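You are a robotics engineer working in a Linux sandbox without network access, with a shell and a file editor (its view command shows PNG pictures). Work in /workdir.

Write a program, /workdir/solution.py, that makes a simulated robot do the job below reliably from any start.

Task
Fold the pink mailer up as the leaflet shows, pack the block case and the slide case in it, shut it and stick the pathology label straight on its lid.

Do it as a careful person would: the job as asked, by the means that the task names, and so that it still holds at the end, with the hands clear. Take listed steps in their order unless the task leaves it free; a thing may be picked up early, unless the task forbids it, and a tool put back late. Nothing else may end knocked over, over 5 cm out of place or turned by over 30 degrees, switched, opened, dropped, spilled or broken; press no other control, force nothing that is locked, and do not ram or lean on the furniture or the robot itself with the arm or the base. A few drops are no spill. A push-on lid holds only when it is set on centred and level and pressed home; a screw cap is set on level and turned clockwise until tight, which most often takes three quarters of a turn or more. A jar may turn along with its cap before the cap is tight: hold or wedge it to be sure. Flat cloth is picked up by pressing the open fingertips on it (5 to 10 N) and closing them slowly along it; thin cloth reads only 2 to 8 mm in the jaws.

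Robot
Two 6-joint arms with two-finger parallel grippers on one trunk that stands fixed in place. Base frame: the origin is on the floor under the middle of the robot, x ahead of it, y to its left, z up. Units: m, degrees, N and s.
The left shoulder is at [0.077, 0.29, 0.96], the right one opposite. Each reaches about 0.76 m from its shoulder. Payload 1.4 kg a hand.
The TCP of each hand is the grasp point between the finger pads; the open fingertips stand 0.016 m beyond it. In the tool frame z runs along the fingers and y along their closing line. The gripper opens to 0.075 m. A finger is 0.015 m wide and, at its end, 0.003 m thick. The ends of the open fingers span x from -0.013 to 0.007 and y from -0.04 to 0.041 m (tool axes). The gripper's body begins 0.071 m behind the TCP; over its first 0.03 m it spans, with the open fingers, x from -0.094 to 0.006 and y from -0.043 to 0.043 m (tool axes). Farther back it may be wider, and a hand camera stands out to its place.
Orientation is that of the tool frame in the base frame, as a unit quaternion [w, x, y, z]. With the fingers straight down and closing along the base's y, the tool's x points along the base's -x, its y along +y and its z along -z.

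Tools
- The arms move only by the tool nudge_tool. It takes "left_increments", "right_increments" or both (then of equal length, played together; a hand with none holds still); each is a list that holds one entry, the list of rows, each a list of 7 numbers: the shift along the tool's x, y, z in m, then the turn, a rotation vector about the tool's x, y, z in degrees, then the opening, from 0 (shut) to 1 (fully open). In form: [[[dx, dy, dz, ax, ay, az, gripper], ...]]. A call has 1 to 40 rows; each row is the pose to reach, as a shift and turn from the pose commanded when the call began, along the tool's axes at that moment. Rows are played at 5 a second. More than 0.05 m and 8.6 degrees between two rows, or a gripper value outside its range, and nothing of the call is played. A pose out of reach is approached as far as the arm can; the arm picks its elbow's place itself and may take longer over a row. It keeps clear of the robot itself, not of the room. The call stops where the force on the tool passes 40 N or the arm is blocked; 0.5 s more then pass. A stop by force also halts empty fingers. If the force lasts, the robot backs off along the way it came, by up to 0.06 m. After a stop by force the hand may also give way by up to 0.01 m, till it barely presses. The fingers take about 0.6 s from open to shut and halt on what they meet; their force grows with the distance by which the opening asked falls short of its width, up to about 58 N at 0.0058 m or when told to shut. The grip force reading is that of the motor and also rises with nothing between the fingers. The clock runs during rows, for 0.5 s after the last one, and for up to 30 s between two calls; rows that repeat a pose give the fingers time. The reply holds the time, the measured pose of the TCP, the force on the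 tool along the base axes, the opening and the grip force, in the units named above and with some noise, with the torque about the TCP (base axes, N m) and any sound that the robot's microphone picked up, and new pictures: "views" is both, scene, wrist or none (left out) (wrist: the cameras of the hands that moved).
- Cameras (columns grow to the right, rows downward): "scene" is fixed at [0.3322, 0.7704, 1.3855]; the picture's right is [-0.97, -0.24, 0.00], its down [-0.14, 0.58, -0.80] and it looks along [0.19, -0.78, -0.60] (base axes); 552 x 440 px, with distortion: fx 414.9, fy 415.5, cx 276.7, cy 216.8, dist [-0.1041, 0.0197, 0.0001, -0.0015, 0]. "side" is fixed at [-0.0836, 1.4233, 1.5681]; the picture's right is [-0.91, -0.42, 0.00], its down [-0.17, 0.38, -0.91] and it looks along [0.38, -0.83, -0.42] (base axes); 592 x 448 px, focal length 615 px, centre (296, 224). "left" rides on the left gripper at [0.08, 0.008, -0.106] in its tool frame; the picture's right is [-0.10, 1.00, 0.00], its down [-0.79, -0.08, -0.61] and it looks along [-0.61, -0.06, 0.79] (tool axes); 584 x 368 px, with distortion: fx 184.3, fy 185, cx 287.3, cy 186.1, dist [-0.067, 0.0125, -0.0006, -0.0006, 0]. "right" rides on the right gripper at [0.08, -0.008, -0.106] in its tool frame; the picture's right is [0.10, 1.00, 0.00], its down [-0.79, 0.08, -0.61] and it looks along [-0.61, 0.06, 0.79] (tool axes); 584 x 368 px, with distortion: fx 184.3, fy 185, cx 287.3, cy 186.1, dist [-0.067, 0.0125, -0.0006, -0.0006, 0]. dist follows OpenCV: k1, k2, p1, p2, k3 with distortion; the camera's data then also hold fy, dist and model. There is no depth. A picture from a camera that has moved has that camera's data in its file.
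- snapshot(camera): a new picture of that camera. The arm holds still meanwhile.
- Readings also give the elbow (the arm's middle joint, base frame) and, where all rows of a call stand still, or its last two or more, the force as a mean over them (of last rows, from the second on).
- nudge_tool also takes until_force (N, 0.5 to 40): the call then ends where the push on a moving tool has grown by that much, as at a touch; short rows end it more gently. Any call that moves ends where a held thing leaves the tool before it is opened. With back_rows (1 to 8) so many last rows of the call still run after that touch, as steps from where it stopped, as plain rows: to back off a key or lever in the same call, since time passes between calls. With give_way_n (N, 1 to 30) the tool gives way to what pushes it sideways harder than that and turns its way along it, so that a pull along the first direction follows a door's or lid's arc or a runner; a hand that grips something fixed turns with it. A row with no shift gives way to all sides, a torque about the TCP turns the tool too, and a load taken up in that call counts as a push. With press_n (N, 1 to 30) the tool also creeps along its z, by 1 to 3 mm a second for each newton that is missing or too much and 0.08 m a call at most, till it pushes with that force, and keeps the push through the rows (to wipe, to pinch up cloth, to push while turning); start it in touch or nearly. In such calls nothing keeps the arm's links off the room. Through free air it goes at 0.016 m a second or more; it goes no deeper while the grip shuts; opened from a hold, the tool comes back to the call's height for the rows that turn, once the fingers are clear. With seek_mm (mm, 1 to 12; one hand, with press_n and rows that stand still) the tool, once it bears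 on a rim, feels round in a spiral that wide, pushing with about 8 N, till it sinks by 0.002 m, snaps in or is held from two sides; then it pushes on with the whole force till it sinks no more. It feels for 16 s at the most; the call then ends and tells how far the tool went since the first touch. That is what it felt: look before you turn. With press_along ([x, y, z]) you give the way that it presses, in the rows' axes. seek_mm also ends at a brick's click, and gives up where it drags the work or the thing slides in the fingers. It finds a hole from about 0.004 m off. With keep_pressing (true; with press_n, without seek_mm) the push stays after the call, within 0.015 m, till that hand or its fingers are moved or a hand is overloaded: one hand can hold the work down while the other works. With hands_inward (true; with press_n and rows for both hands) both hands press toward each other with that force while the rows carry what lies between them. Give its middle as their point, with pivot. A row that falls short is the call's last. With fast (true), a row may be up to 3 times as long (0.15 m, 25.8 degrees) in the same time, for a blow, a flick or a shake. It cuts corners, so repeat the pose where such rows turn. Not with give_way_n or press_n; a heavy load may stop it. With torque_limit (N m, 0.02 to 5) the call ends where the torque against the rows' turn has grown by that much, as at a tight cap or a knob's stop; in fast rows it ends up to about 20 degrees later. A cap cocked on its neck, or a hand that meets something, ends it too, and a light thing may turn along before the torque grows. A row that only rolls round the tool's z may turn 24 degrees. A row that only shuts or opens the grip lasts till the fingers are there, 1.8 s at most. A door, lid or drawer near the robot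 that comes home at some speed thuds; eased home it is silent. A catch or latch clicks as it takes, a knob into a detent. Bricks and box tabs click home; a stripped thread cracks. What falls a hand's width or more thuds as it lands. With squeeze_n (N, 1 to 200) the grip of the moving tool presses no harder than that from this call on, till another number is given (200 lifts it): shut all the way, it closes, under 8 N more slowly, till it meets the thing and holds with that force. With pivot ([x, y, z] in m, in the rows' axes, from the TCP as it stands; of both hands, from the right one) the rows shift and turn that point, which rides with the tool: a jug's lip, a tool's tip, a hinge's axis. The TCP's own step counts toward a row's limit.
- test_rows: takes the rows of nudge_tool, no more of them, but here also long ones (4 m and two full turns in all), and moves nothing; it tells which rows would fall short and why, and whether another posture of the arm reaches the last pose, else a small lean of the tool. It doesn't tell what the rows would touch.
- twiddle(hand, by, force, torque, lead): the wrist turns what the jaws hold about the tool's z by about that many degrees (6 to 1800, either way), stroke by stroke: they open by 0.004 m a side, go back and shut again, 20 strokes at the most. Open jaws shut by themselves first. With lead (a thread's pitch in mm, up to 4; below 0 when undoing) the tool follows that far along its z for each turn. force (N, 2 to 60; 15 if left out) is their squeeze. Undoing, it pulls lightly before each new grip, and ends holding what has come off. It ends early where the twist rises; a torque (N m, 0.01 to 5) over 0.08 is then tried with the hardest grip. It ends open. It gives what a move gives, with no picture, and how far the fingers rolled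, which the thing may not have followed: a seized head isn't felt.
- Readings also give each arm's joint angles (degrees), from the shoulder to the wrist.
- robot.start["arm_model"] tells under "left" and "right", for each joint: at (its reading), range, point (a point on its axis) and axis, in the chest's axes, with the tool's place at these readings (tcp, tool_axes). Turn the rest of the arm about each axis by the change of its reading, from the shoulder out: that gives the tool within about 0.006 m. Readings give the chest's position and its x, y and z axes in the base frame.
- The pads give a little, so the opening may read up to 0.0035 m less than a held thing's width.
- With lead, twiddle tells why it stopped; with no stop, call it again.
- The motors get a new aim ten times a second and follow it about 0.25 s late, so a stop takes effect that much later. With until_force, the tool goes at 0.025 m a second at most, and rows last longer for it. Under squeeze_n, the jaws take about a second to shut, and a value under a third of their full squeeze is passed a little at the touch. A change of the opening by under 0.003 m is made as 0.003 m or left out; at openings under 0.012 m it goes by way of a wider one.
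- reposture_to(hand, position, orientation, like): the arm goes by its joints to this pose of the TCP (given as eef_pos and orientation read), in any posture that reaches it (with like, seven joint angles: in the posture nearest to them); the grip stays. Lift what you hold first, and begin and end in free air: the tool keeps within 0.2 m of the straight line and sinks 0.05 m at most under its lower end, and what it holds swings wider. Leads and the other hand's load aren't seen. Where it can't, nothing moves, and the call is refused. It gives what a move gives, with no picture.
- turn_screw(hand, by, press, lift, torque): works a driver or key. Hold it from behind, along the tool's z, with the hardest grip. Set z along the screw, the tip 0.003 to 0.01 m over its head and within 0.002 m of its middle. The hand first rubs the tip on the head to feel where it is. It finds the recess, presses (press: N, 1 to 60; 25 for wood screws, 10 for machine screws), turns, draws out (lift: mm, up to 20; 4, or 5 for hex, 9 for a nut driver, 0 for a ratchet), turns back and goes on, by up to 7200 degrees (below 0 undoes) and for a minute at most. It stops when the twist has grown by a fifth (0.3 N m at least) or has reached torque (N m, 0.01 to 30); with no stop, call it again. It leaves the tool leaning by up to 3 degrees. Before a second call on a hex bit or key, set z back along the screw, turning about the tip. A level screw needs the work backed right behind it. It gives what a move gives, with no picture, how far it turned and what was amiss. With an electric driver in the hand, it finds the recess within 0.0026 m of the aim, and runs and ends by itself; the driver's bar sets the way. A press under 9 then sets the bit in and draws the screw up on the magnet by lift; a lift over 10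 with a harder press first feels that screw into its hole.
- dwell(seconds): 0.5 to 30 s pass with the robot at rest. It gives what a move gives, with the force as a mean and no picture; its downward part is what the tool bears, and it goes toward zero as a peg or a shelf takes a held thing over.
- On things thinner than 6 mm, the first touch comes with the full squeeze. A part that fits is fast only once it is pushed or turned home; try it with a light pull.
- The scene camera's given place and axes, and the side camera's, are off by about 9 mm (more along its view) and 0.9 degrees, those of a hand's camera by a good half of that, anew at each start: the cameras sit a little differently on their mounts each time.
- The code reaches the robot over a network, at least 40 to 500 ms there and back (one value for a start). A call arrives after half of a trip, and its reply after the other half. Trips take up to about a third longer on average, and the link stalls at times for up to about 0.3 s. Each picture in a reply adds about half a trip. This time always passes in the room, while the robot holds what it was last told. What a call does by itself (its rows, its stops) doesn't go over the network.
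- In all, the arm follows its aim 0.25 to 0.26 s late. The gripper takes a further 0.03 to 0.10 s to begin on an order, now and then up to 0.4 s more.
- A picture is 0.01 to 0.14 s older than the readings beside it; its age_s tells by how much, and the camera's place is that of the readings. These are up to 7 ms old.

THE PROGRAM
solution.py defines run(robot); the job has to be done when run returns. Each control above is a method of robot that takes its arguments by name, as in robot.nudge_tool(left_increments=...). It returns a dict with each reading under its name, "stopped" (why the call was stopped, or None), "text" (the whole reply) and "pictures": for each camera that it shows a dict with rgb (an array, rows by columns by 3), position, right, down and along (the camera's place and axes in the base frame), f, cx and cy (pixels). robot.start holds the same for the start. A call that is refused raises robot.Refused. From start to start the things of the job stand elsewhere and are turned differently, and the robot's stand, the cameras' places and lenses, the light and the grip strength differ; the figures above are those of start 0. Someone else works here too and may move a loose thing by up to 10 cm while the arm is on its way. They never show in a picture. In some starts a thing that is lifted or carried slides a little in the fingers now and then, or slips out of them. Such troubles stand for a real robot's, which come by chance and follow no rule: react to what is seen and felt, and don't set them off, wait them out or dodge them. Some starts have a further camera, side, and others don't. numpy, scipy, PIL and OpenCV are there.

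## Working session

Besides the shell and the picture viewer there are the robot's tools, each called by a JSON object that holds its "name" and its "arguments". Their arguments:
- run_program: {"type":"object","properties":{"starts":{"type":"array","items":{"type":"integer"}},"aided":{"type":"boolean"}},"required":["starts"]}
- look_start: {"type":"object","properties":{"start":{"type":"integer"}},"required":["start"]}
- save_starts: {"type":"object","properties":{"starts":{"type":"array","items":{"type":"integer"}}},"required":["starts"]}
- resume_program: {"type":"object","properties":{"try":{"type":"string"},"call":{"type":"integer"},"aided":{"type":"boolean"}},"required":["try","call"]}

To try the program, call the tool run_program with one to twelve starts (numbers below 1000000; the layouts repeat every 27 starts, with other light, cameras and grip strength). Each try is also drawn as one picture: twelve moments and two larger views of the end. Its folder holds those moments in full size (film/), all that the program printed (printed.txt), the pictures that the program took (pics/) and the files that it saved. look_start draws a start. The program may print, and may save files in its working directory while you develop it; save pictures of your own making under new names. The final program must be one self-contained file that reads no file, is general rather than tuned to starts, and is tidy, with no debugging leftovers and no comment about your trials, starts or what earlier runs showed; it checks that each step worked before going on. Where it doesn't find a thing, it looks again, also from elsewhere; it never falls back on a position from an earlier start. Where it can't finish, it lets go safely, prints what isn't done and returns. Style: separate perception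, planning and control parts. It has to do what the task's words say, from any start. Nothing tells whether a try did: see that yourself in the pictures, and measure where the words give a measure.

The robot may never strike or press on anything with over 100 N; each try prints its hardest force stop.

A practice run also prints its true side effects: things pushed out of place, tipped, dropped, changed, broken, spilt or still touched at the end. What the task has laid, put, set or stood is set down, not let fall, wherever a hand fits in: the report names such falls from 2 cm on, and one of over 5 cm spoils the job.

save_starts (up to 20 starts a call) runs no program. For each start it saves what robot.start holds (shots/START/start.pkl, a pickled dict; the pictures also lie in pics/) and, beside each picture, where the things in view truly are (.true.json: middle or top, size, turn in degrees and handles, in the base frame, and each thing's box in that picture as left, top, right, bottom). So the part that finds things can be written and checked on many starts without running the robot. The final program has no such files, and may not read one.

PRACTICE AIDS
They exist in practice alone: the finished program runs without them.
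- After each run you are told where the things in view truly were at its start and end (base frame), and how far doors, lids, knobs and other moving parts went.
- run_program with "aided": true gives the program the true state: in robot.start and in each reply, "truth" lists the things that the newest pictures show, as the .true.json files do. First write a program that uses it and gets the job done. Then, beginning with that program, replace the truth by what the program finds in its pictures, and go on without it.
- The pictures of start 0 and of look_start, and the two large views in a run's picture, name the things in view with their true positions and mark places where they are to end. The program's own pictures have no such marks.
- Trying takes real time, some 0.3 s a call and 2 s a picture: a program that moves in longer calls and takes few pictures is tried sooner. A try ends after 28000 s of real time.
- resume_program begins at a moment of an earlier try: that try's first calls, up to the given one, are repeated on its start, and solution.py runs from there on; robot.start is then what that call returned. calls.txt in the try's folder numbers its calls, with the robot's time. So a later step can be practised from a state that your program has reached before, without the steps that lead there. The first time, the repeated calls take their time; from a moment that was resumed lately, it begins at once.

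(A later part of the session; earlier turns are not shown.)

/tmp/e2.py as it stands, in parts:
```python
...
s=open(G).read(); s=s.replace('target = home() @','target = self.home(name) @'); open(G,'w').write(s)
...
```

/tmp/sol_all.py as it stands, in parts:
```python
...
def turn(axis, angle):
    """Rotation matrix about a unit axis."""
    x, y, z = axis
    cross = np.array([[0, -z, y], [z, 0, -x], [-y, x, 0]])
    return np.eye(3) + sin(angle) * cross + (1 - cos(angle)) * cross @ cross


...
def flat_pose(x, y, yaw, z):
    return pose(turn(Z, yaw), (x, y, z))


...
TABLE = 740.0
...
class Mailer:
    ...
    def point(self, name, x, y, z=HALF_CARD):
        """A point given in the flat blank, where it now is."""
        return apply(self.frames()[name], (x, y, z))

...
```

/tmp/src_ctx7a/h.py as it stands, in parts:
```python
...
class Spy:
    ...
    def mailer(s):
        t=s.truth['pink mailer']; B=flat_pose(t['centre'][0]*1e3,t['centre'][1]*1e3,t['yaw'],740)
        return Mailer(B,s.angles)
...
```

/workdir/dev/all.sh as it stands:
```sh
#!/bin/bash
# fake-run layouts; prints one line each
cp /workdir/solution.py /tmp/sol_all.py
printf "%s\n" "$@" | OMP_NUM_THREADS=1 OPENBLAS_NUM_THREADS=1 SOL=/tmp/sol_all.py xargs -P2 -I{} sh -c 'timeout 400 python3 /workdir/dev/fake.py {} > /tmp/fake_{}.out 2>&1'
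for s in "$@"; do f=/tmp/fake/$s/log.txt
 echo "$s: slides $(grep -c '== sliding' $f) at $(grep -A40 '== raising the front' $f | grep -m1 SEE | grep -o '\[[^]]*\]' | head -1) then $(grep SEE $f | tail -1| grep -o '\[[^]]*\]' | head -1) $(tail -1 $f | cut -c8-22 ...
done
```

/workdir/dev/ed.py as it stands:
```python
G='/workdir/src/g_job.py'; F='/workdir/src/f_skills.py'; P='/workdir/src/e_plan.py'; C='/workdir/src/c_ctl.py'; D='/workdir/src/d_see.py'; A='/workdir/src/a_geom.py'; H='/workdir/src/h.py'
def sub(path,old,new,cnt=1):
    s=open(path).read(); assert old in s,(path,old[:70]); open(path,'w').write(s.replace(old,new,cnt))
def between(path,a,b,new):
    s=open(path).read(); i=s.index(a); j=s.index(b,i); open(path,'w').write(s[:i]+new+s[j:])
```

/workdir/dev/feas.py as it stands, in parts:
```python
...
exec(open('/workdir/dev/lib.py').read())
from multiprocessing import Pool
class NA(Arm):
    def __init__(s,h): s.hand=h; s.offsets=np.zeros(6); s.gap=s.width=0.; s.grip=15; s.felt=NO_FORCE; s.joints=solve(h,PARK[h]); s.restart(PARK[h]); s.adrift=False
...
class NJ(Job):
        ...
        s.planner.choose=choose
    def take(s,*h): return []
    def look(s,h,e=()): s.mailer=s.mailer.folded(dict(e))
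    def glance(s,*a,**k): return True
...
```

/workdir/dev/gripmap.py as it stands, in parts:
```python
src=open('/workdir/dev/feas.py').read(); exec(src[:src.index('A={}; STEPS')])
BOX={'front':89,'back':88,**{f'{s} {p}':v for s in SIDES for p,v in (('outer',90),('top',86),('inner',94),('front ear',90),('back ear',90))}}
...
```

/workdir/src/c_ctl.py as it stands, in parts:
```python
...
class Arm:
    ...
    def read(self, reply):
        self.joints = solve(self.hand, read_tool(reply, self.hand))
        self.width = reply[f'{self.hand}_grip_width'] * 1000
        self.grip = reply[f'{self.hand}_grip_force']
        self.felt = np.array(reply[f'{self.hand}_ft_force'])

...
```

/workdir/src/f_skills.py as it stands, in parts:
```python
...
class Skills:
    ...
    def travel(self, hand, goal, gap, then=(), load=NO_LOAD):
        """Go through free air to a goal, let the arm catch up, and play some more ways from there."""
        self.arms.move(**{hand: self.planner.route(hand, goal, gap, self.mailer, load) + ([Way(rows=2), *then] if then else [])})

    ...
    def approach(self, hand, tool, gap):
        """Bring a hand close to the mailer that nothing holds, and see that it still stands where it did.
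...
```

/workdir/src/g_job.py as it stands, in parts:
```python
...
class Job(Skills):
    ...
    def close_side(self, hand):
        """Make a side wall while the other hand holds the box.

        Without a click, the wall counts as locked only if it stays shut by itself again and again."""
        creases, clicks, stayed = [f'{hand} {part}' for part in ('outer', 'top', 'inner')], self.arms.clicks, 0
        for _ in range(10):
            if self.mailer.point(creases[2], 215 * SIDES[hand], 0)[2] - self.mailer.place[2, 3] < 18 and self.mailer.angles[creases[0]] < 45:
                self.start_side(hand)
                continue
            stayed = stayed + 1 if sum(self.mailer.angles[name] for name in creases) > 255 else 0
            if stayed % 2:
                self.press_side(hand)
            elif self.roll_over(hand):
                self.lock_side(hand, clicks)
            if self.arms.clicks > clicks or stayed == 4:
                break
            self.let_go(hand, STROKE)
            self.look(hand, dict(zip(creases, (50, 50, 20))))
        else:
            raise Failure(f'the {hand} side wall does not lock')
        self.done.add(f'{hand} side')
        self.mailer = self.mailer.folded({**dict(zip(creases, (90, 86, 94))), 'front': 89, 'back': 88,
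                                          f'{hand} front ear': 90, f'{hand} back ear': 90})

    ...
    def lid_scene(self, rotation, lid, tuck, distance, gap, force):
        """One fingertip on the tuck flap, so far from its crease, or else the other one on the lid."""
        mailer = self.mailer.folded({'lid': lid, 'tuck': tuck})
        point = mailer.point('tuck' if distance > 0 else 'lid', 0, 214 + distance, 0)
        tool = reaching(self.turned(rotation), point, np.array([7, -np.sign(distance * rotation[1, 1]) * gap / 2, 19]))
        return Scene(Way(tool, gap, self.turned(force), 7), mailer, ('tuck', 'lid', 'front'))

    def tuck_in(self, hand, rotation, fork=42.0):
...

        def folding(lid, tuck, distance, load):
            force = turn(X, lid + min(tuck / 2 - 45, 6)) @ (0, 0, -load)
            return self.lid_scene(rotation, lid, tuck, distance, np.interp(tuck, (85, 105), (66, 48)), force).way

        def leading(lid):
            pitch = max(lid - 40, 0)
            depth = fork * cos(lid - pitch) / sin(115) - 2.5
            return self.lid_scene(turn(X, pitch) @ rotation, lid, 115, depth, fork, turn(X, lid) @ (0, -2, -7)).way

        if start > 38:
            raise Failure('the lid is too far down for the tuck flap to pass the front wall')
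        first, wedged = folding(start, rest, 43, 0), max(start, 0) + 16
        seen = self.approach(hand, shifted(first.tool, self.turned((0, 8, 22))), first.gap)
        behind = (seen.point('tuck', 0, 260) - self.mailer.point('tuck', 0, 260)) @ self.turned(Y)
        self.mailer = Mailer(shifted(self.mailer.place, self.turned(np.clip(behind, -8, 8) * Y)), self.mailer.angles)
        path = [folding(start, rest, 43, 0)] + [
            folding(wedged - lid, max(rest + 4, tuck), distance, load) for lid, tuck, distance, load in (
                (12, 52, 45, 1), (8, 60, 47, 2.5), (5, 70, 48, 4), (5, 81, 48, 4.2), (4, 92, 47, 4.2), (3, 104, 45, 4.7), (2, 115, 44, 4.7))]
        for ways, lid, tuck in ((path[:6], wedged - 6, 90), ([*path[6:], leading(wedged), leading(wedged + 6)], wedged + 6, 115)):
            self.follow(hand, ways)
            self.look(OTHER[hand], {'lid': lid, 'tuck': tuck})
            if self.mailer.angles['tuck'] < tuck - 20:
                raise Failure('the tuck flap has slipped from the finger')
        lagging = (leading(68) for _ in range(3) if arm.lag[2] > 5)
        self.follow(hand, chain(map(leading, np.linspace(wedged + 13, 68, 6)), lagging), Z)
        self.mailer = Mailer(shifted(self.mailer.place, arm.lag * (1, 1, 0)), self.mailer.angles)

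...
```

```bash
cd /workdir; cat dev/lib.py; python3 - <<'E'
exec(open('dev/ed.py').read())
sub('dev/feas.py',"    def take(s,*h): return []","    def take(s,*h): return []\n    def approach(s,h,t,g): s.travel(h,t,g); return s.mailer")
sub('dev/feas.py',"from multiprocessing import Pool","from multiprocessing import Pool\nWINGY=float(os.environ.get('WINGY',178))")
E
for w in 168 174 180; do echo $w; WINGY=$w XS="375 400 425" YS="20 60 100 140" timeout 250 python3 dev/feas.py wing; done
```

```text
import glob,sys,pickle
for _f in sorted(glob.glob('/workdir/src/[a-g]_*.py')): exec(compile(open(_f).read(),_f,'exec'))
np.set_printoptions(precision=1, suppress=True, linewidth=170)
LIB=1
class _A:
    def __init__(s,h): s.goal=PARK[h]; s.hand=h; s.offsets=np.zeros(6); s.gap=0; s.force=NO_FORCE
PL=Planner({h:_A(h) for h in HANDS})
import json,time,os
class _R:
    def __init__(s,start): s.start=start
def truth_of(s): return {t['name']:t for c in ('side','scene','left','right') if os.path.exists(f'/workdir/shots/{s}/pics/000_{c}.true.json') for t in json.load(open(f'/workdir/shots/{s}/pics/000_{c}.true.json'))['things']}
def tpose(t,z=None): return flat_pose(t['centre'][0]*1e3,t['centre'][1]*1e3,t['yaw'],t['centre'][2]*1e3-t['size'][2]*500 if z is None else z)
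def draw(pic,faces,colour=pink,radius=2,zoom=1):
    im=np.clip(pic.rgb,0,255)[...,::-1]*(1-.0*pic.blocked[...,None]); im=(255*(im/255)**.8).astype(np.uint8); im[...,0][pic.blocked>.5]//=3
    im=cv2.resize(im,None,fx=zoom,fy=zoom,interpolation=cv2.INTER_CUBIC)
    if faces:
        e0=pic.expected_edges(faces)[0]; e,s=pic.find_edges(faces,colour,radius)
        for p,k in zip(e0.pixels,s): cv2.circle(im,tuple(int(v) for v in ((p+.5)*zoom-.5)*8),8,(0,int(255*k),int(255*(1-k))) if k>.3 else (255,0,0),-1,cv2.LINE_AA,3)
    return im[::-1,::-1].copy()
def montage(ims,nc=3,name='a'):
    ims=list(ims)
    while len(ims)%nc: ims.append(ims[0]*0)
    cv2.imwrite(f'/workdir/v/{name}.png',np.vstack([np.hstack(ims[i:i+nc]) for i in range(0,len(ims),nc)]))
class _O: pass
def load_look(run,i):
    d=pickle.load(open(f'/workdir/runs/{run}/looks/{i:03d}.pkl','rb')); pics=[]
    for q in d['pics']:
        c=Camera.__new__(Camera); c.arm=_O(); c.arm.offsets=q['offsets']; c.arm.hand=q['hand']; c.error,c.given,c.focal=q['error'],q['given'],q['focal']
        p=Picture.__new__(Picture); p.camera,p.hand,p.joints,p.slack,p.jitter=c,q['hand'],q['joints'],q['slack'],np.zeros(6)
        p.rgb=np.float32(q['rgb']); p.soft=cv2.GaussianBlur(p.rgb,(0,0),1.2); p.blocked=np.float32(np.unpackbits(q['blocked'])[:256000].reshape(400,640)); pics.append(p)
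    return d,pics
def true_thing(d,name): return tpose(d['truth']['pathology label' if name=='label' else name])
def scatter(x,y,v,lo,hi,xo=(),yo=(),title='',W=480,H=400):
    im=np.full((H,W,3),255,np.uint8); x0,x1,y0,y1=min(x),max(x),min(y),max(y); f=lambda a,b:(int(30+(a-x0)/(x1-x0)*(W-40)),int(H-20-(b-y0)/(y1-y0)*(H-40)))
    for a,b in zip(xo,yo): cv2.circle(im,f(a,b),1,(150,150,150),-1)
    col=cv2.applyColorMap(np.uint8(np.clip((np.asarray(v)-lo)/(hi-lo),0,1)*255)[:,None],cv2.COLORMAP_JET)[:,0]
    for a,b,c in zip(x,y,col): cv2.circle(im,f(a,b),3,tuple(map(int,c)),-1)
    cv2.putText(im,'%s x %.0f..%.0f y %.0f..%.0f'%(title,x0,x1,y0,y1),(5,14),0,.5,(0,0,0)); return im
168
               x375            | x400            | x425             y [20, 60, 100, 140]
r wing          17  14   9   8 |  17  14  10   8 |  17  15  11   8
l wing          10   4   4   5 |  12   5   5   4 |  12   7   9   4
174
               x375            | x400            | x425             y [20, 60, 100, 140]
r wing          17  16  11   8 |  17  17  11   8 |  17  17  13   9
l wing          10   4   4   4 |  12   6   5   4 |  12   7   9   4
180
               x375            | x400            | x425             y [20, 60, 100, 140]
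r wing          17  17  13   8 |  17  17  14   9 |  17  17  15  11
l wing          10   4   4   4 |  12   6   5   4 |  12   7  11   4
```

```bash
cd /workdir; cat src/e_plan.py
```

```text
# ----------------------------------------------------------------------------------------------
# Planning
# ----------------------------------------------------------------------------------------------

UPRIGHT = np.array([[0, -1, 0], [-1, 0, 0], [0, 0, -1.0]])
PARK = {hand: pose(DOWN, (310, -340 * SIDES[hand], 930)) for hand in HANDS}
FLAT_HELD = ('floor', 'left outer', 'right outer')
SHANK = np.tile(FINGER_CLOUD[:, 2] < 2, 2)
LIFT_LEANS = ((0, 12), (0, 22), (12, 22), (20, 26))
LIFT_GAP = 42.0
CREASE_MOMENT = 1.45
NO_LOAD = np.zeros((0, 3))
SQUARE = -90
CASE_GRIP = np.array([9, 0, 13.5])
BLANK_PLACE, BOX_PLACE = (413, 45), (410, 20)
PRESS_SPOTS = [('lid', 0, 165), ('tuck', 0, 242), ('back', 0, 83), ('front', 0, -80), ('floor', 0, 0)] + [
    (f'{side} {name}', sign * x, y) for side, sign in SIDES.items()
    for name, x, y in (('inner', 184, 0), ('outer', 115, 0), ('front ear', 102, -80), ('back ear', 102, 80), ('wing', 95, 170))]

# A moment of some work: the hand's place, the mailer's shape and the panels that are touched.
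Scene = namedtuple('Scene', 'way mailer touched')


def aim(back=0.0, right=0.0, spin=0.0):
    """A tool rotation in the mailer's frame: fingers down and closing along x, then spun about
    the vertical, then pointed toward the lid and toward the right by so many degrees."""
    return turn(Y, -right) @ turn(X, back) @ turn(Z, spin) @ UPRIGHT


def facing(hand, back, inward, spin):
    """The same in the base frame, mirrored for the left hand."""
    return turn(Z, SQUARE) @ aim(back, -SIDES[hand] * inward, SIDES[hand] * spin)


def reaching(rotation, point, with_point=TIP):
    """The tool's pose that brings a point of the tool to a point in space."""
    return pose(rotation, point - rotation @ with_point)


def backed_off(tool, distance):
    return shifted(tool, -distance * tool[:3, 2])


def viewpoint(rotation, target, distance):
    """The tool's pose from which its camera has a point, so far off, well clear of the fingers."""
    return reaching(rotation, target, np.array([80 - distance * sin(14), 0, distance * cos(14) - 106]))


def finger_point(rotation, facing, gap, depth=0.0):
    """The point of the tool, so far up the fingers, that meets a flap first when moved a given way.

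    With open jaws it lies on the trailing finger's pad, with shut jaws on the leading side."""
    z = TIP[2] - depth
    back, thickness = np.interp(z, FINGER_Z, FINGER_BACK), np.interp(z, FINGER_Z, FINGER_THICKNESS)
    along, across = facing @ rotation[:, :2]
    y = -np.sign(across) * gap / 2 if gap else np.clip(20 * across, -thickness, thickness)
    return np.array([np.clip(TIP[0] + 40 * along, back, 7), y, z])


def block_cloud(size):
    """Points all over a block that stands on the origin."""
    steps = [np.linspace(-half, half, int(half / 4) + 2) for half in np.divide(size, 2)]
    return np.array(list(product(*steps))) + (0, 0, size[2] / 2)


def base_of(name, place):
    """The upright frame under the middle of a case, however it lies."""
    points = apply(place, block_cloud(SIZES[name]))
    return flat_pose(*points.mean(0)[:2], yaw_of(place), points[:, 2].min())


def crease_moment(name):
    """The moment in N mm that it takes to fold a crease."""
    _, _, (x, y, _), outline = PANELS[name]
    return CREASE_MOMENT * np.ptp(outline @ (y, -x))


def rest_angle(angle):
    """Where a crease comes to rest after a short fold to an angle."""
    return 0.55 * (angle - 11)


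def footprint(mailer):
    """Points along the edges of the card that lies low, in the mailer's frame."""
    points = np.vstack([apply(frame, np.pad(sheet.points[::4], ((0, 0), (0, 1))))
                        for frame, sheet, _ in mailer_faces(Mailer(pose(), mailer.angles))])
    return points[points[:, 2] < 60]


def placed(points, places):
    """Where points lie on the table for each (x, y, yaw)."""
    places = np.asarray(places, float)[..., None]
    spots = (points[:, 0] + 1j * points[:, 1]) * np.exp(1j * np.radians(places[..., 2, :]))
    return np.stack([spots.real + places[..., 0, :], spots.imag + places[..., 1, :]], -1)


def place_of(mailer):
    return np.r_[mailer.place[:2, 3], yaw_of(mailer.place)]


def working_room(table, mailer, places):
    """For each place, the room that is left for the mailer and for the fingers that lift its flaps."""
    landings = [(0, -130 if mailer.angles['front'] < 25 else -60, 0)]
    landings += [(228 * sign, -15, 0) for side, sign in SIDES.items() if mailer.angles[f'{side} outer'] < 45]
    landings += [(140 * sign, 76, 0) for side, sign in SIDES.items() if mailer.angles[f'{side} back ear'] < 10]
    clear = table.clearance(placed(np.vstack([footprint(mailer), landings]), places)).min(-1) - 5
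    return np.minimum(clear, table.inside(placed(np.array(landings), places)).min(-1))


def working_place(table, mailer):
    """The place nearest to the arms' middle that has room to work, or else the roomiest."""
    wished = BOX_PLACE if mailer.angles['left outer'] > 80 else BLANK_PLACE
    places = np.array(list(product(wished[0] + np.arange(0, 160, 5), wished[1] + np.arange(0, 240, 5), [SQUARE])))
    lack = np.maximum(8 - working_room(table, mailer, places), 0)
    return places[np.argmin(np.linalg.norm(places[:, :2] - wished, axis=1) + 20 * lack)]


def next_stop(table, mailer, target):
    """The first stop on a way that slides and turns the blank to a target, clear of other things."""
    start, points, balance = place_of(mailer), footprint(mailer), np.array([[0, 45.0]])
    clear = min(12, table.clearance(placed(points, start)).min())
    inside = min(60, table.inside(placed(balance, start)).min())
    short = wrap(target[2] - start[2])
    ways = [np.array([start, (*target[:2], start[2] + short)])]
    for swing, x, y, shares in product((short, short - np.copysign(360, short)), range(340, 560, 20), range(-20, 360, 20),
                                       ((0, 1), (0.5, 0.5))):
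        ways.append(np.array([start, *((x, y, start[2] + share * swing) for share in shares), (*target[:2], start[2] + swing)]))

    def lengths(way):
        return np.linalg.norm(np.diff(way, axis=0) * (1, 1, 2.5), axis=1)

    def cost(way):
        places = np.vstack([np.linspace(a, b, int(length / 20) + 2) for a, b, length in zip(way, way[1:], lengths(way))])
        lack = max(clear - table.clearance(placed(points, places)).min(), inside - table.inside(placed(balance, places)).min(), 0)
        return lengths(way).sum() + 50 * (lengths(way) > 12).sum() + 60 * lack

    way = min(ways, key=cost)
    return next((stop for stop, length in zip(way[1:], lengths(way)) if length > 12), way[-1])


class Swing:
    """The way of a finger that folds a flap about its crease from behind."""

    def __init__(self, mailer, name, spot, rotation, gap=0.0, anchor=None, sway=0.0):
        parent, hinge, outward, _ = PANELS[name]
        frame = mailer.frames()[parent]
        self.mailer, self.name, self.gap, self.sway = mailer, name, gap, sway
        self.rotation = mailer.place[:3, :3] @ rotation
        self.outward, self.up = frame[:3, :3] @ outward, frame[:3, 2]
        self.length = (np.r_[spot, 0] - hinge) @ outward
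        self.foot = apply(frame, (*spot, 0)) - self.length * self.outward
        self.moment = crease_moment(name)
        line = outward if anchor is None else np.r_[np.subtract(spot, anchor), 0]
        self.skew = frame[:3, :3] @ (line / (line @ outward) - outward)

    def tool(self, out, up, depth=0.0, facing=None):
        point = finger_point(self.rotation, -self.outward if facing is None else facing, self.gap, depth)
        return reaching(self.rotation, self.foot + out * self.outward + up * self.up, point)

    def tip(self, tool):
        """How far out from the crease, and how high, the fingertip stands."""
        offset = apply(tool, finger_point(self.rotation, -self.outward, self.gap)) - self.foot
        return offset @ self.outward, offset @ self.up

    def bearing(self, tool):
        out, up = self.tip(tool)
        return np.degrees(np.arctan2(up, out))

    def way(self, angle, radius=None, depth=0.0, inward=0.0, load=1.0, step=7.0):
        """The finger, so far up from its tip, behind the flap: folding it and pushing toward the crease."""
        radius = radius or self.length
        along = cos(angle) * self.outward + sin(angle) * self.up
        across = cos(angle) * self.up - sin(angle) * self.outward
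        tool = self.tool(radius * cos(angle) + HALF_CARD * sin(angle),
                         HALF_CARD + radius * sin(angle) + (min(load, 1) * self.sway - HALF_CARD) * cos(angle),
                         depth, None if self.gap else across)
        return Way(tool, self.gap, load * self.moment / radius * across - inward * (along + self.skew), step)

    def rolling(self, angle, depth, **options):
        """Like way, but so that nothing slides: the flap's edge rests so far up the finger
        until the flap has passed the finger's slope, and from there on the tip pushes."""
        slope = np.degrees(np.arctan2(-self.rotation[:, 2] @ self.up, -self.rotation[:, 2] @ self.outward))
        if angle < slope:
            return self.way(angle, depth=depth, inward=2 * (1 - angle / slope), **options)
        hinge = np.cross(self.outward, self.up)
        slant = self.rotation[:, 2] @ hinge
        way = self.way(angle, self.length - depth * np.sqrt(1 - slant ** 2), **options)
        return way._replace(tool=shifted(way.tool, depth * slant * hinge))

    def scene(self, way, angle):
        return Scene(way, self.mailer.folded({self.name: angle}), (self.name,))

    def catching(self, push, angle, *touched):
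        """The scenes in which the flat flap is caught by its edge and bent to an angle."""
        return [self.scene(self.way(a, inward=push), a)._replace(touched=(self.name, *touched)) for a in (angle, 0)]


class Stance:
    """A hand's pose, with what is needed to judge the room around it."""

    def __init__(self, arm, tool, gap=0.0, force=NO_FORCE, load=NO_LOAD):
        hand = arm.hand
        self.hand, self.tool, self.gap, self.force = hand, tool, gap, force
        self.joint_room = joint_room(hand, tool)
        if self.joint_room < -6:
            return
        joints = solve(hand, tool)
        strain = yielding(hand, joints, force) if force.any() else 0
        excess = max(1, np.linalg.norm(strain) / MOST_STRAIN)
        self.force, self.command = force / excess, forward(hand, joints - arm.offsets + strain / excess)
        self.joint_room = min(self.joint_room + 3, joint_room(hand, self.command))
        self.cloud = apply(tool, np.vstack([hand_cloud(gap), load]))
        self.centres = arm_spheres(hand, tool)[:13]

    def room_beside(self, other):
        if min(self.joint_room, other.joint_room) < -6:
            return -50.0
        room = arms_apart({self.hand: self.command, other.hand: other.command})
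        room = max(room - 36, (room - 5) / 5)
        if apart(self.tool, other.tool)[0] > 450:
            return room
        for first, second in ((self, other), (other, self)):
            tree = cKDTree(first.cloud)
            room = min(room, (tree.query(second.centres)[0] - RADII[:13]).min())
        return min(room, tree.query(self.cloud, distance_upper_bound=60)[0].min() - 8, 50)


class Planner:
    """Judges poses and finds ways through free air."""

    def __init__(self, arms):
        self.arms = arms
        self.obstacles = {}
        self.caution = 0

    def avoid(self, name, place):
        """Keep the hands off a case, or off the label and the feeder under it."""
        if name == 'label':
            self.obstacles['label'] = place @ pose(position=-15 * Z), np.divide(SIZES[name], 2) + (6, 6, 20)
            self.obstacles['feeder'] = place @ pose(position=(0, 40, -37)), np.array([50, 55, 37])
        else:
            self.obstacles[name] = place @ pose(position=SIZES[name][2] / 2 * Z), np.divide(SIZES[name], 2)

    def stance(self, hand):
        arm = self.arms[hand]
        return Stance(arm, arm.goal, arm.gap, arm.force)

    def rooms(self, stance, mailer, other, touching):
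        if stance.joint_room < -6:
            return [stance.joint_room - 20]
        cloud, fingers = stance.cloud, 2 * len(FINGER_CLOUD)
        rooms = [3 * stance.joint_room, off_trunk(stance.hand, stance.command),
                 mailer.distance(stance.centres[-7:]) - 20, stance.room_beside(other or self.stance(OTHER[stance.hand]))]
        if touching is None:
            rooms += [cloud[:, 2].min() - mailer.place[2, 3], mailer.distance(cloud)]
        else:
            rooms += [cloud[fingers:, 2].min() - mailer.place[2, 3], mailer.distance(cloud[fingers:]),
                      2 * mailer.distance(cloud[:fingers][SHANK], touching) + 3]
        return rooms + [(abs(apply(inverse(place), cloud)) - half_size).max(1).min()
                        for place, half_size in self.obstacles.values()]

    def room(self, stance, mailer, other=None, touching=None):
        """The least room around a hand, in mm. The fingers may touch the panels named."""
        return min(self.rooms(stance, mailer, other, touching))

    def trial(self, hand, scenes):
        """The room in each scene of some work, with the other hand where it is."""
        for way, mailer, touched in scenes:
            yield self.room(Stance(self.arms[hand], *way[:3]), mailer, None, touched)

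    def choose(self, options, trial, enough=14):
        """The first option with room enough in all that trial yields for it, else the roomiest."""
        most, best = -np.inf, None
        for option in options:
            least = np.inf
            for room in trial(*option):
                least = min(least, room)
                if least <= most:
                    break
            else:
                most, best = least, option
            if most >= enough + self.caution:
                break
        if most < 0:
            raise NoRoom('there is no room for the hands')
        return best

    def stroke(self, table, mailer, stop):
        """How far toward a stop both hands can drag the blank, and their poses row by row."""
        start, z = place_of(mailer), mailer.place[2, 3]
        spots = [np.array([x, y, CARD]) for name, x, y in PRESS_SPOTS if mailer.point(name, x, y)[2] < z + CARD]

        def moment(share, lean, *pair):
            place = flat_pose(*(start + share * (stop - start)), z)
            return place, {hand: reaching(facing(hand, 20, lean, 0), apply(place, spot))
                           for hand, spot in zip(HANDS, pair)}

        def worth(share, lean, *pair):
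            tips = placed(np.array(pair), np.linspace(start, start + share * (stop - start), 5))
            if table.inside(tips).min() < 18 or (tips[:, 0, 1] - tips[:, 1, 1]).min() < 90:
                return 0
            stretch = np.linalg.norm(tips - [shoulder(hand)[:2] for hand in HANDS], axis=2).max()
            return 400 + 200 * share + min(np.linalg.norm(pair[0] - pair[1]), 300) - 0.5 * stretch - lean

        def trial(share, *option):
            for part in (0, share, share / 2):
                place, tools = moment(part, *option)
                left, right = (Stance(self.arms[hand], shifted(tool, 5 * Z)) for hand, tool in tools.items())
                yield min(self.room(one, Mailer(place, mailer.angles), other, PANELS) for one, other in ((left, right), (right, left)))

        most = min(1, 65 / (abs(stop[2] - start[2]) + 1))
        options = [(share * most, lean, *pair) for share, lean, pair in product((1, 0.7, 0.4), (20, 38), permutations(spots, 2))]
        options = sorted((option for option in options if worth(*option)), key=lambda option: -worth(*option))
        share, *option = self.choose(options[:150], trial, enough=10)
        count = int(share * np.linalg.norm((stop - start) * (1, 1, 3)) / 9) + 3
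        return moment(share, *option)[0], [moment(part, *option)[1] for part in np.linspace(0, share, count)]

    def joint_line(self, hand, start, end):
        first, last = solve(hand, start), solve(hand, end)
        count = int(max(apart(start, end)[0] / 35, abs(last - first).max() / 6.5)) + 1
        return [forward(hand, first + (last - first) * (step + 1) / count) for step in range(count)]

    def route(self, hand, goal, gap, mailer, load=NO_LOAD):
        """Ways from where the hand is to a goal, around whatever stands between."""
        arm = self.arms[hand]
        if joint_room(hand, goal) < -6:
            raise Failure(f'a place is out of the {hand} arm\'s reach')
        wide = max(gap, arm.gap, arm.width)

        def raised(tool, rise):
            for back in (0, 30, 60, 100):
                above = shifted(tool, rise * Z + back * unit((shoulder(hand) - tool[:3, 3]) * (1, 1, 0)))
                if joint_room(hand, above) > 0:
                    return [above]
            return []

        detours = [[]] + [raised(arm.goal, first) + middle + raised(goal, second)
                          for middle in ([], [PARK[hand]])
                          for first, second in ((40, 40), (0, 90), (90, 0), (90, 90), (160, 160))]
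        detours += [[backed_off(arm.goal, 60), *detour] for detour in detours[:5]
                    if joint_room(hand, backed_off(arm.goal, 60)) > 0]
        other = self.stance(OTHER[hand])

        def room_at(tool):
            return self.room(Stance(self.arms[hand], tool, wide, load=load), mailer, other)

        enough = min(14, room_at(arm.goal) - 1, room_at(goal) - 1)
        best = (-np.inf, None)
        for detour in detours:
            stops = [arm.goal, *detour, goal]
            tools = [tool for a, b in zip(stops, stops[1:]) for tool in self.joint_line(hand, a, b)]
            room = min(map(room_at, tools))
            if room > best[0]:
                best = (room, tools)
            if room >= enough:
                break
        if best[0] < min(enough, 2):
            raise Failure(f'no free way for the {hand} hand')
        return [Way(tool, gap, NO_FORCE, rows=1) for tool in best[1]]
```

```bash
cd /workdir; sed -i 's/WINGY)/178)/' src/g_job.py; cat > /tmp/q1.py <<'E'
import sys; sys.argv=['x','zzz']
src=open('/workdir/dev/feas.py').read().split("if __name__")[0]
exec(src)
i=[k for k,s in enumerate(STEPS) if s[0]=='r front ear'][0]
def one2(a):
    x,y=a; out=[]
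    for sl,sp in product((0,10,20),(30,45)):
        name,f,ang=STEPS[i]; j=NJ(flat_pose(x,y,-90,TABLE),ang)
        hf=j.hold_floor
        j.hold_floor=lambda hand,force,works,enough=14: hf(hand,force,{k:v for k,v in works.items() if k==(sl,sp)},enough)
        try: f(j); out.append('%3.0f'%j.least)
        except Failure as e: out.append('  -')
    return a,out
with Pool(2) as p:
    for a,o in p.map(one2,[(413,45),(413,100),(413,150),(413,200),(413,230),(450,45),(450,150),(450,200)]): print(a,' '.join(o))
E
timeout 280 python3 /tmp/q1.py; for r in runs/080*; do echo $r $(grep -A30 '== folding the right front ear' $r/log.txt | grep -m1 SEE | cut -c1-60); done; cat dev/m3.py
```

```text
(413, 45)   9   9   9   9   8   8
(413, 100)   9   9   9   9   8   8
(413, 150)   -   -   9   9   4   8
(413, 200)   -   -   9   9   -   8
(413, 230)   -   -   -   -   -   8
(450, 45)   9   9   9   9   8   8
(450, 150)   -   -   9   9   8   8
(450, 200)   -   -   -   -   4   8
runs/080_start0 SEE#23 0.73 0s [421.6 156.4 -92.2] moved[-1.9 -1.9 0.0]1.1
runs/080_start1 SEE#36 0.71 0s [439.2 50.1 -92.6] moved[-0.7 -0.0 0.0]0.9 F
runs/080_start10 SEE#26 0.72 0s [424.6 42.2 -88.3] moved[-2.5 -1.7 0.0]0.9 F
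runs/080_start16 SEE#29 0.78 0s [420.1 118.4 -90.3] moved[-2.7 -2.2 0.0]1.0
runs/080_start19 SEE#22 0.76 0s [415.4 157.6 -88.6] moved[-3.3 -0.8 0.0]1.2
runs/080_start2 SEE#33 0.86 0s [414.0 212.2 -91.3] moved[0.9 -0.5 0.0]-0.1
runs/080_start26 SEE#24 0.79 0s [455.3 83.0 -90.1] moved[-3.4 -2.2 0.0]1.0 F
runs/080_start3 SEE#26 0.75 0s [422.5 174.2 -89.7] moved[-2.2 -1.5 0.0]1.0
runs/080_start4 SEE#26 0.77 0s [415.6 104.8 -86.8] moved[-2.5 -2.6 0.0]1.1
runs/080_start5 SEE#22 0.76 0s [419.0 38.6 -92.2] moved[-4.0 -5.3 0.0]0.3 F
runs/080_start6 SEE#20 0.71 0s [419.3 58.4 -91.3] moved[-3.4 -5.1 0.0]0.5 F
runs/080_start7 SEE#26 0.68 0s [418.4 215.6 -95.2] moved[2.2 -3.1 0.0]-0.4
TWEAK={'peek':['catch','push_over','roll_over','lock_side','shut_lid','tuck_in','follow'],'cams':['scene']}
```

```bash
cd /workdir; python3 - <<'E'
exec(open('dev/ed.py').read())
between(G,"        def folding(lid, tuck, distance, load):","        def leading(lid):",
'''        def folding(tuck, distance, load):
            load = min(load, np.interp(tuck - rest, (4, 12, 22, 33), (1, 2.5, 4, 4.7)))
            lid = max(start, 0) + np.interp(load, (1, 2.5, 4, 4.7), (4, 8, 11, 13.5)) if load else start
            force = turn(X, lid + min(tuck / 2 - 45, 6)) @ (0, 0, -load)
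            distance -= 4 * (rest > 65 and tuck < 100)
            return self.lid_scene(rotation, lid, tuck, distance, np.interp(tuck, (85, 105), (66, 48)), force).way

''')
sub(G,"first, wedged = folding(start, rest, 43, 0), max(start, 0) + 16","first, wedged = folding(rest, 43, 0), max(start, 0) + 16")
between(G,"        path = [folding(start, rest, 43, 0)] + [","        for ways, lid, tuck in",
'''        path = [folding(rest, 43, 0)] + [folding(max(rest + 4, tuck), distance, load) for tuck, distance, load in (
            (52, 45, 1), (60, 47, 2.5), (70, 48, 4), (81, 48, 4.2), (92, 47, 4.2), (104, 45, 4.7), (115, 44, 4.7))]
''')
sub(G,"        for _ in range(10):\n            if self.mailer.point(creases[2]","        for _ in range(9):\n            if self.mailer.point(creases[2]")
s=open(D).read(); import re; s2=re.sub(r'\n{4,}','\n\n\n',s); open(D,'w').write(s2); print(len(s)-len(s2))
E
ls -d runs/07[4-9]* | sed 's/runs.//' | tr '\n' ' '; ./mk dev/m3.py; dev/all.sh 3 16 2 7 1 10 26 19
```

```text
1
074_start2 075_start4 076_start10 076_start11 076_start12 076_start3 076_start5 076_start6 076_start7 076_start9 077_start13 077_start14 077_start15 077_start16 077_start18 077_start19 077_start21 077_start22 077_start24 077_start26 077_start3 077_start9 078_start3 079_start3 3: slides 2 at [413.0 185.0 -90.0] then [410.0 55.0 -90.0] call 483 907s M   0!
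16: slides 4 at [413.0 105.0 -90.0] then [410.0 20.0 -90.0] call 496 934s M   0!
2: slides 2 at [413.0 200.0 -90.0] then [410.0 70.0 -90.0] call 480 895s M   0!
7: slides 2 at [413.0 165.0 -90.0] then [410.0 50.0 -90.0] call 483 892s M   0!
1: slides 2 at [433.0 45.0 -90.0] then [433.0 45.0 -90.0] call 485 903s M   0!
10: slides 2 at [413.0 45.0 -90.0] then [413.0 45.0 -90.0] call 486 907s M   0!
26: slides 4 at [443.0 60.0 -90.0] then [445.0 20.0 -90.0] call 495 923s M   0!
19: slides 2 at [413.0 125.0 -90.0] then [410.0 20.0 -90.0] call 480 894s M   0!
```

{"name": "run_program", "arguments": {"starts": [30,46,53,37,34,28,29,8,17,47,23,25], "aided": true}}

```text
start 30: the program ran to its end; ended at 1177 s after 744 calls; force stops 0; side effects: none; picture: runs/081_start30/film.png
truly, at the start (base frame, m): pink mailer middle [0.431, 0.208, 0.741], turned -58.0 degrees; block case middle [0.554, -0.137, 0.758], turned -96.0 degrees; pink mailer inside top [0.434, 0.211, 0.743], turned -58.0 degrees; slide case middle [0.482, -0.129, 0.757], turned -96.0 degrees; pathology label middle [0.654, -0.148, 0.823], turned -96.0 degrees; pink mailer front wall middle [0.361, 0.165, 0.741], turned to 0.0 degrees (shut 90.0, open 0.0); pink mailer left front ear middle [0.308, 0.252, 0.741], turned to -0.0 degrees (shut 90.0, open 0.0); pink mailer left outer wall middle [0.37, 0.306, 0.741], turned to -0.0 degrees (shut 90.0, open 0.0); pink mailer left wall top middle [0.351, 0.335, 0.741], turned to -0.0 degrees (shut 90.0, open 0.0); pink mailer right front ear middle [0.417, 0.078, 0.741], turned to -0.0 degrees (shut 90.0, open 0.0); pink mailer left inner wall middle [0.333, 0.364, 0.741], turned to -0.0 degrees (shut 90.0, open 0.0); pink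 mailer back wall middle [0.502, 0.253, 0.741], turned to -0.0 degrees (shut 90.0, open 0.0); pink mailer right outer wall middle [0.492, 0.111, 0.741], turned to -0.0 degrees (shut 90.0, open 0.0); pink mailer left back ear middle [0.446, 0.339, 0.741], turned to 0.0 degrees (shut 90.0, open 0.0); pink mailer right wall top middle [0.511, 0.082, 0.741], turned to -0.0 degrees (shut 90.0, open 0.0); pink mailer right back ear middle [0.555, 0.165, 0.741], turned to 0.0 degrees (shut 90.0, open 0.0)
truly, at the end (base frame, m): pink mailer middle [0.464, 0.189, 0.775], turned -64.0 degrees; block case middle [0.554, -0.137, 0.758], turned -96.0 degrees; pink mailer inside top [0.467, 0.191, 0.774], turned -64.0 degrees; slide case middle [0.482, -0.129, 0.757], turned -96.0 degrees; pathology label middle [0.654, -0.148, 0.823], turned -96.0 degrees; pink mailer left inner wall middle [0.382, 0.354, 0.776], turned to -0.0 degrees (shut 90.0, open 0.0); pink mailer left front ear middle [0.425, 0.258, 0.825], turned to 92.2 degrees (shut 90.0, open 0.0); pink mailer left wall top middle [0.397, 0.323, 0.776], turned to -0.1 degrees (shut 90.0, open 0.0); pink mailer left outer wall middle [0.413, 0.292, 0.776], turned to 0.1 degrees (shut 90.0, open 0.0); pink mailer front wall middle [0.442, 0.178, 0.836], turned to 78.4 degrees (shut 90.0, open 0.0); pink mailer left back ear middle [0.488, 0.295, 0.764], turned to 78.3 degrees (shut 90.0, open 0.0); pink mailer right front ear middle [0.495, 0.116, 0.824], turned to 92.7 degrees (shut 90.0, open 0.0); pink mailer left lid wing middle [0.557, 0.341, 0.742], turned to 0.0 degrees (shut 90.0, open 0.0); pink mailer back wall middle [0.527, 0.22, 0.742], turned to 41.0 degrees (shut 90.0, open 0.0); pink mailer right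 inner wall middle [0.553, 0.119, 0.832], turned to 76.6 degrees (shut 90.0, open 0.0); pink mailer right outer wall middle [0.524, 0.104, 0.794], turned to 51.7 degrees (shut 90.0, open 0.0)
truly, parts that move: pink mailer front wall turns from 90 (shut) to 0 (open) degrees: 0 at the start, 0 to 144.7 on the way, 78.4 at the end; pink mailer left front ear turns from 90 (shut) to 0 (open) degrees: -0 at the start, -25.3 to 157.1 on the way, 92.2 at the end; pink mailer left outer wall turns from 90 (shut) to 0 (open) degrees: -0 at the start, -0 to 2.8 on the way, 0.1 at the end; pink mailer left wall top turns from 90 (shut) to 0 (open) degrees: -0 at the start, -0.1 to -0 on the way, -0.1 at the end; pink mailer right front ear turns from 90 (shut) to 0 (open) degrees: -0 at the start, -22.9 to 158.3 on the way, 92.7 at the end; pink mailer left inner wall turns from 90 (shut) to 0 (open) degrees: -0 at the start, -0 to -0 on the way, -0 at the end; pink mailer back wall turns from 90 (shut) to 0 (open) degrees: -0 at the start, -0 to 89.6 on the way, 41 at the end; pink mailer right outer wall turns from 90 (shut) to 0 (open) degrees: -0 at the start, -0.1 to 91.9 on the way, 51.7 at the end
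Stopped: the mailer is not to be seen. Not done: making the back and right walls, making the left wall, sliding the box into place, packing the block case, packing the slide case, folding the tuck flap, folding the right wing, folding the left wing, shutting the lid, peeling the label off, laying the label on the lid, pressing the label down.

start 46: the program ran to its end; ended at 1115 s after 610 calls; force stops 0; side effects: none; picture: runs/081_start46/film.png
truly, at the start (base frame, m): pink mailer middle [0.388, 0.221, 0.741], turned -87.0 degrees; block case middle [0.466, -0.186, 0.758], turned -86.0 degrees; pink mailer inside top [0.392, 0.221, 0.743], turned -87.0 degrees; slide case middle [0.394, -0.191, 0.757], turned -86.0 degrees; pathology label middle [0.566, -0.179, 0.823], turned -86.0 degrees; pink mailer front wall middle [0.305, 0.217, 0.741], turned to 0.0 degrees (shut 90.0, open 0.0); pink mailer right front ear middle [0.312, 0.114, 0.741], turned to -0.0 degrees (shut 90.0, open 0.0); pink mailer right outer wall middle [0.394, 0.106, 0.741], turned to -0.0 degrees (shut 90.0, open 0.0); pink mailer right wall top middle [0.396, 0.071, 0.741], turned to -0.0 degrees (shut 90.0, open 0.0); pink mailer left front ear middle [0.301, 0.319, 0.741], turned to -0.0 degrees (shut 90.0, open 0.0); pink mailer right inner wall middle [0.397, 0.037, 0.741], turned to -0.0 degrees (shut 90.0, open 0.0); dispatch board middle [0.516, -0.182, 0.744], turned -86.0 degrees; pink mailer left outer wall middle [0.382, 0.336, 0.741], turned to -0.0 degrees (shut 90.0, open 0.0); pink mailer back wall middle [0.471, 0.225, 0.741], turned to -0.0 degrees (shut 90.0, open 0.0); pink mailer right back ear middle [0.475, 0.122, 0.741], turned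 to 0.0 degrees (shut 90.0, open 0.0); pink mailer left wall top middle [0.381, 0.37, 0.741], turned to -0.0 degrees (shut 90.0, open 0.0)
truly, at the end (base frame, m): pink mailer middle [0.412, 0.009, 0.741], turned -92.0 degrees; block case middle [0.53, -0.217, 0.758], turned -86.0 degrees; pink mailer inside top [0.416, 0.009, 0.743], turned -92.0 degrees; slide case middle [0.396, -0.19, 0.757], turned -86.0 degrees; pathology label middle [0.569, -0.173, 0.823], turned -87.0 degrees; pink mailer left lid wing middle [0.468, 0.102, 0.854], turned to 0.0 degrees (shut 90.0, open 0.0); pink mailer left wall top middle [0.415, 0.089, 0.805], turned to 83.1 degrees (shut 90.0, open 0.0); pink mailer left front ear middle [0.386, 0.09, 0.771], turned to 89.5 degrees (shut 90.0, open 0.0); pink mailer left outer wall middle [0.415, 0.092, 0.773], turned to 89.6 degrees (shut 90.0, open 0.0); pink mailer left inner wall middle [0.415, 0.085, 0.775], turned to 96.2 degrees (shut 90.0, open 0.0); pink mailer left back ear middle [0.444, 0.088, 0.772], turned to 89.5 degrees (shut 90.0, open 0.0); pink mailer right lid wing middle [0.46, -0.088, 0.854], turned to 0.5 degrees (shut 90.0, open 0.0); pink mailer right wall top middle [0.409, -0.071, 0.805], turned to 80.3 degrees (shut 90.0, open 0.0); pink mailer right front ear middle [0.38, -0.07, 0.771], turned to 89.5 degrees (shut 90.0, open 0.0); dispatch board middle [0.518, -0.181, 0.744], turned -86.0 degrees; pink mailer right outer wall middle [0.408, -0.074, 0.773], turned to 89.6 degrees (shut 90.0, open 0.0)
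truly, parts that move: pink mailer front wall turns from 90 (shut) to 0 (open) degrees: 0 at the start, 0 to 144.7 on the way, 90.3 at the end; pink mailer right front ear turns from 90 (shut) to 0 (open) degrees: -0 at the start, -22.9 to 161.3 on the way, 89.5 at the end; pink mailer right outer wall turns from 90 (shut) to 0 (open) degrees: -0 at the start, -0 to 90.7 on the way, 89.6 at the end; pink mailer right wall top turns from 90 (shut) to 0 (open) degrees: -0 at the start, -0.1 to 80.4 on the way, 80.3 at the end; pink mailer left front ear turns from 90 (shut) to 0 (open) degrees: -0 at the start, -24.5 to 158 on the way, 89.5 at the end; pink mailer right inner wall turns from 90 (shut) to 0 (open) degrees: -0 at the start, -0 to 116.4 on the way, 98.9 at the end; pink mailer left outer wall turns from 90 (shut) to 0 (open) degrees: -0 at the start, -0 to 90.4 on the way, 89.6 at the end; pink mailer back wall turns from 90 (shut) to 0 (open) degrees: -0 at the start, -0 to 89.4 on the way, 89.4 at the end
Stopped: packing the block case did not work. Not done: packing the block case, packing the slide case, folding the tuck flap, folding the right wing, folding the left wing, shutting the lid, peeling the label off, laying the label on the lid, pressing the label down.

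start 53: the program ran to its end; ended at 1051 s after 665 calls; force stops 0; side effects: post box lid is still touched; post box flap is still touched; picture: runs/081_start53/film.png
truly, at the start (base frame, m): pink mailer middle [0.478, 0.182, 0.741], turned -104.0 degrees; block case middle [0.624, -0.191, 0.758], turned -100.0 degrees; pink mailer inside top [0.482, 0.181, 0.743], turned -104.0 degrees; slide case middle [0.553, -0.179, 0.757], turned -100.0 degrees; pathology label middle [0.723, -0.209, 0.823], turned -100.0 degrees; pink mailer right front ear middle [0.374, 0.102, 0.741], turned to -0.0 degrees (shut 90.0, open 0.0); pink mailer front wall middle [0.398, 0.202, 0.741], turned to 0.0 degrees (shut 90.0, open 0.0); pink mailer right outer wall middle [0.45, 0.071, 0.741], turned to -0.0 degrees (shut 90.0, open 0.0); pink mailer right wall top middle [0.442, 0.037, 0.741], turned to -0.0 degrees (shut 90.0, open 0.0); pink mailer right inner wall middle [0.434, 0.004, 0.741], turned to -0.0 degrees (shut 90.0, open 0.0); pink mailer left front ear middle [0.423, 0.301, 0.741], turned to -0.0 degrees (shut 90.0, open 0.0); pink mailer right back ear middle [0.533, 0.063, 0.741], turned to 0.0 degrees (shut 90.0, open 0.0); pink mailer back wall middle [0.559, 0.162, 0.741], turned to -0.0 degrees (shut 90.0, open 0.0); pink mailer left outer wall middle [0.506, 0.294, 0.741], turned to -0.0 degrees (shut 90.0, open 0.0); pink mailer left wall top middle [0.514, 0.328, 0.741], turned to -0.0 degrees (shut 90.0, open 0.0); pink mailer left back ear middle [0.582, 0.262, 0.741], turned to 0.0 degrees (shut 90.0, open 0.0)
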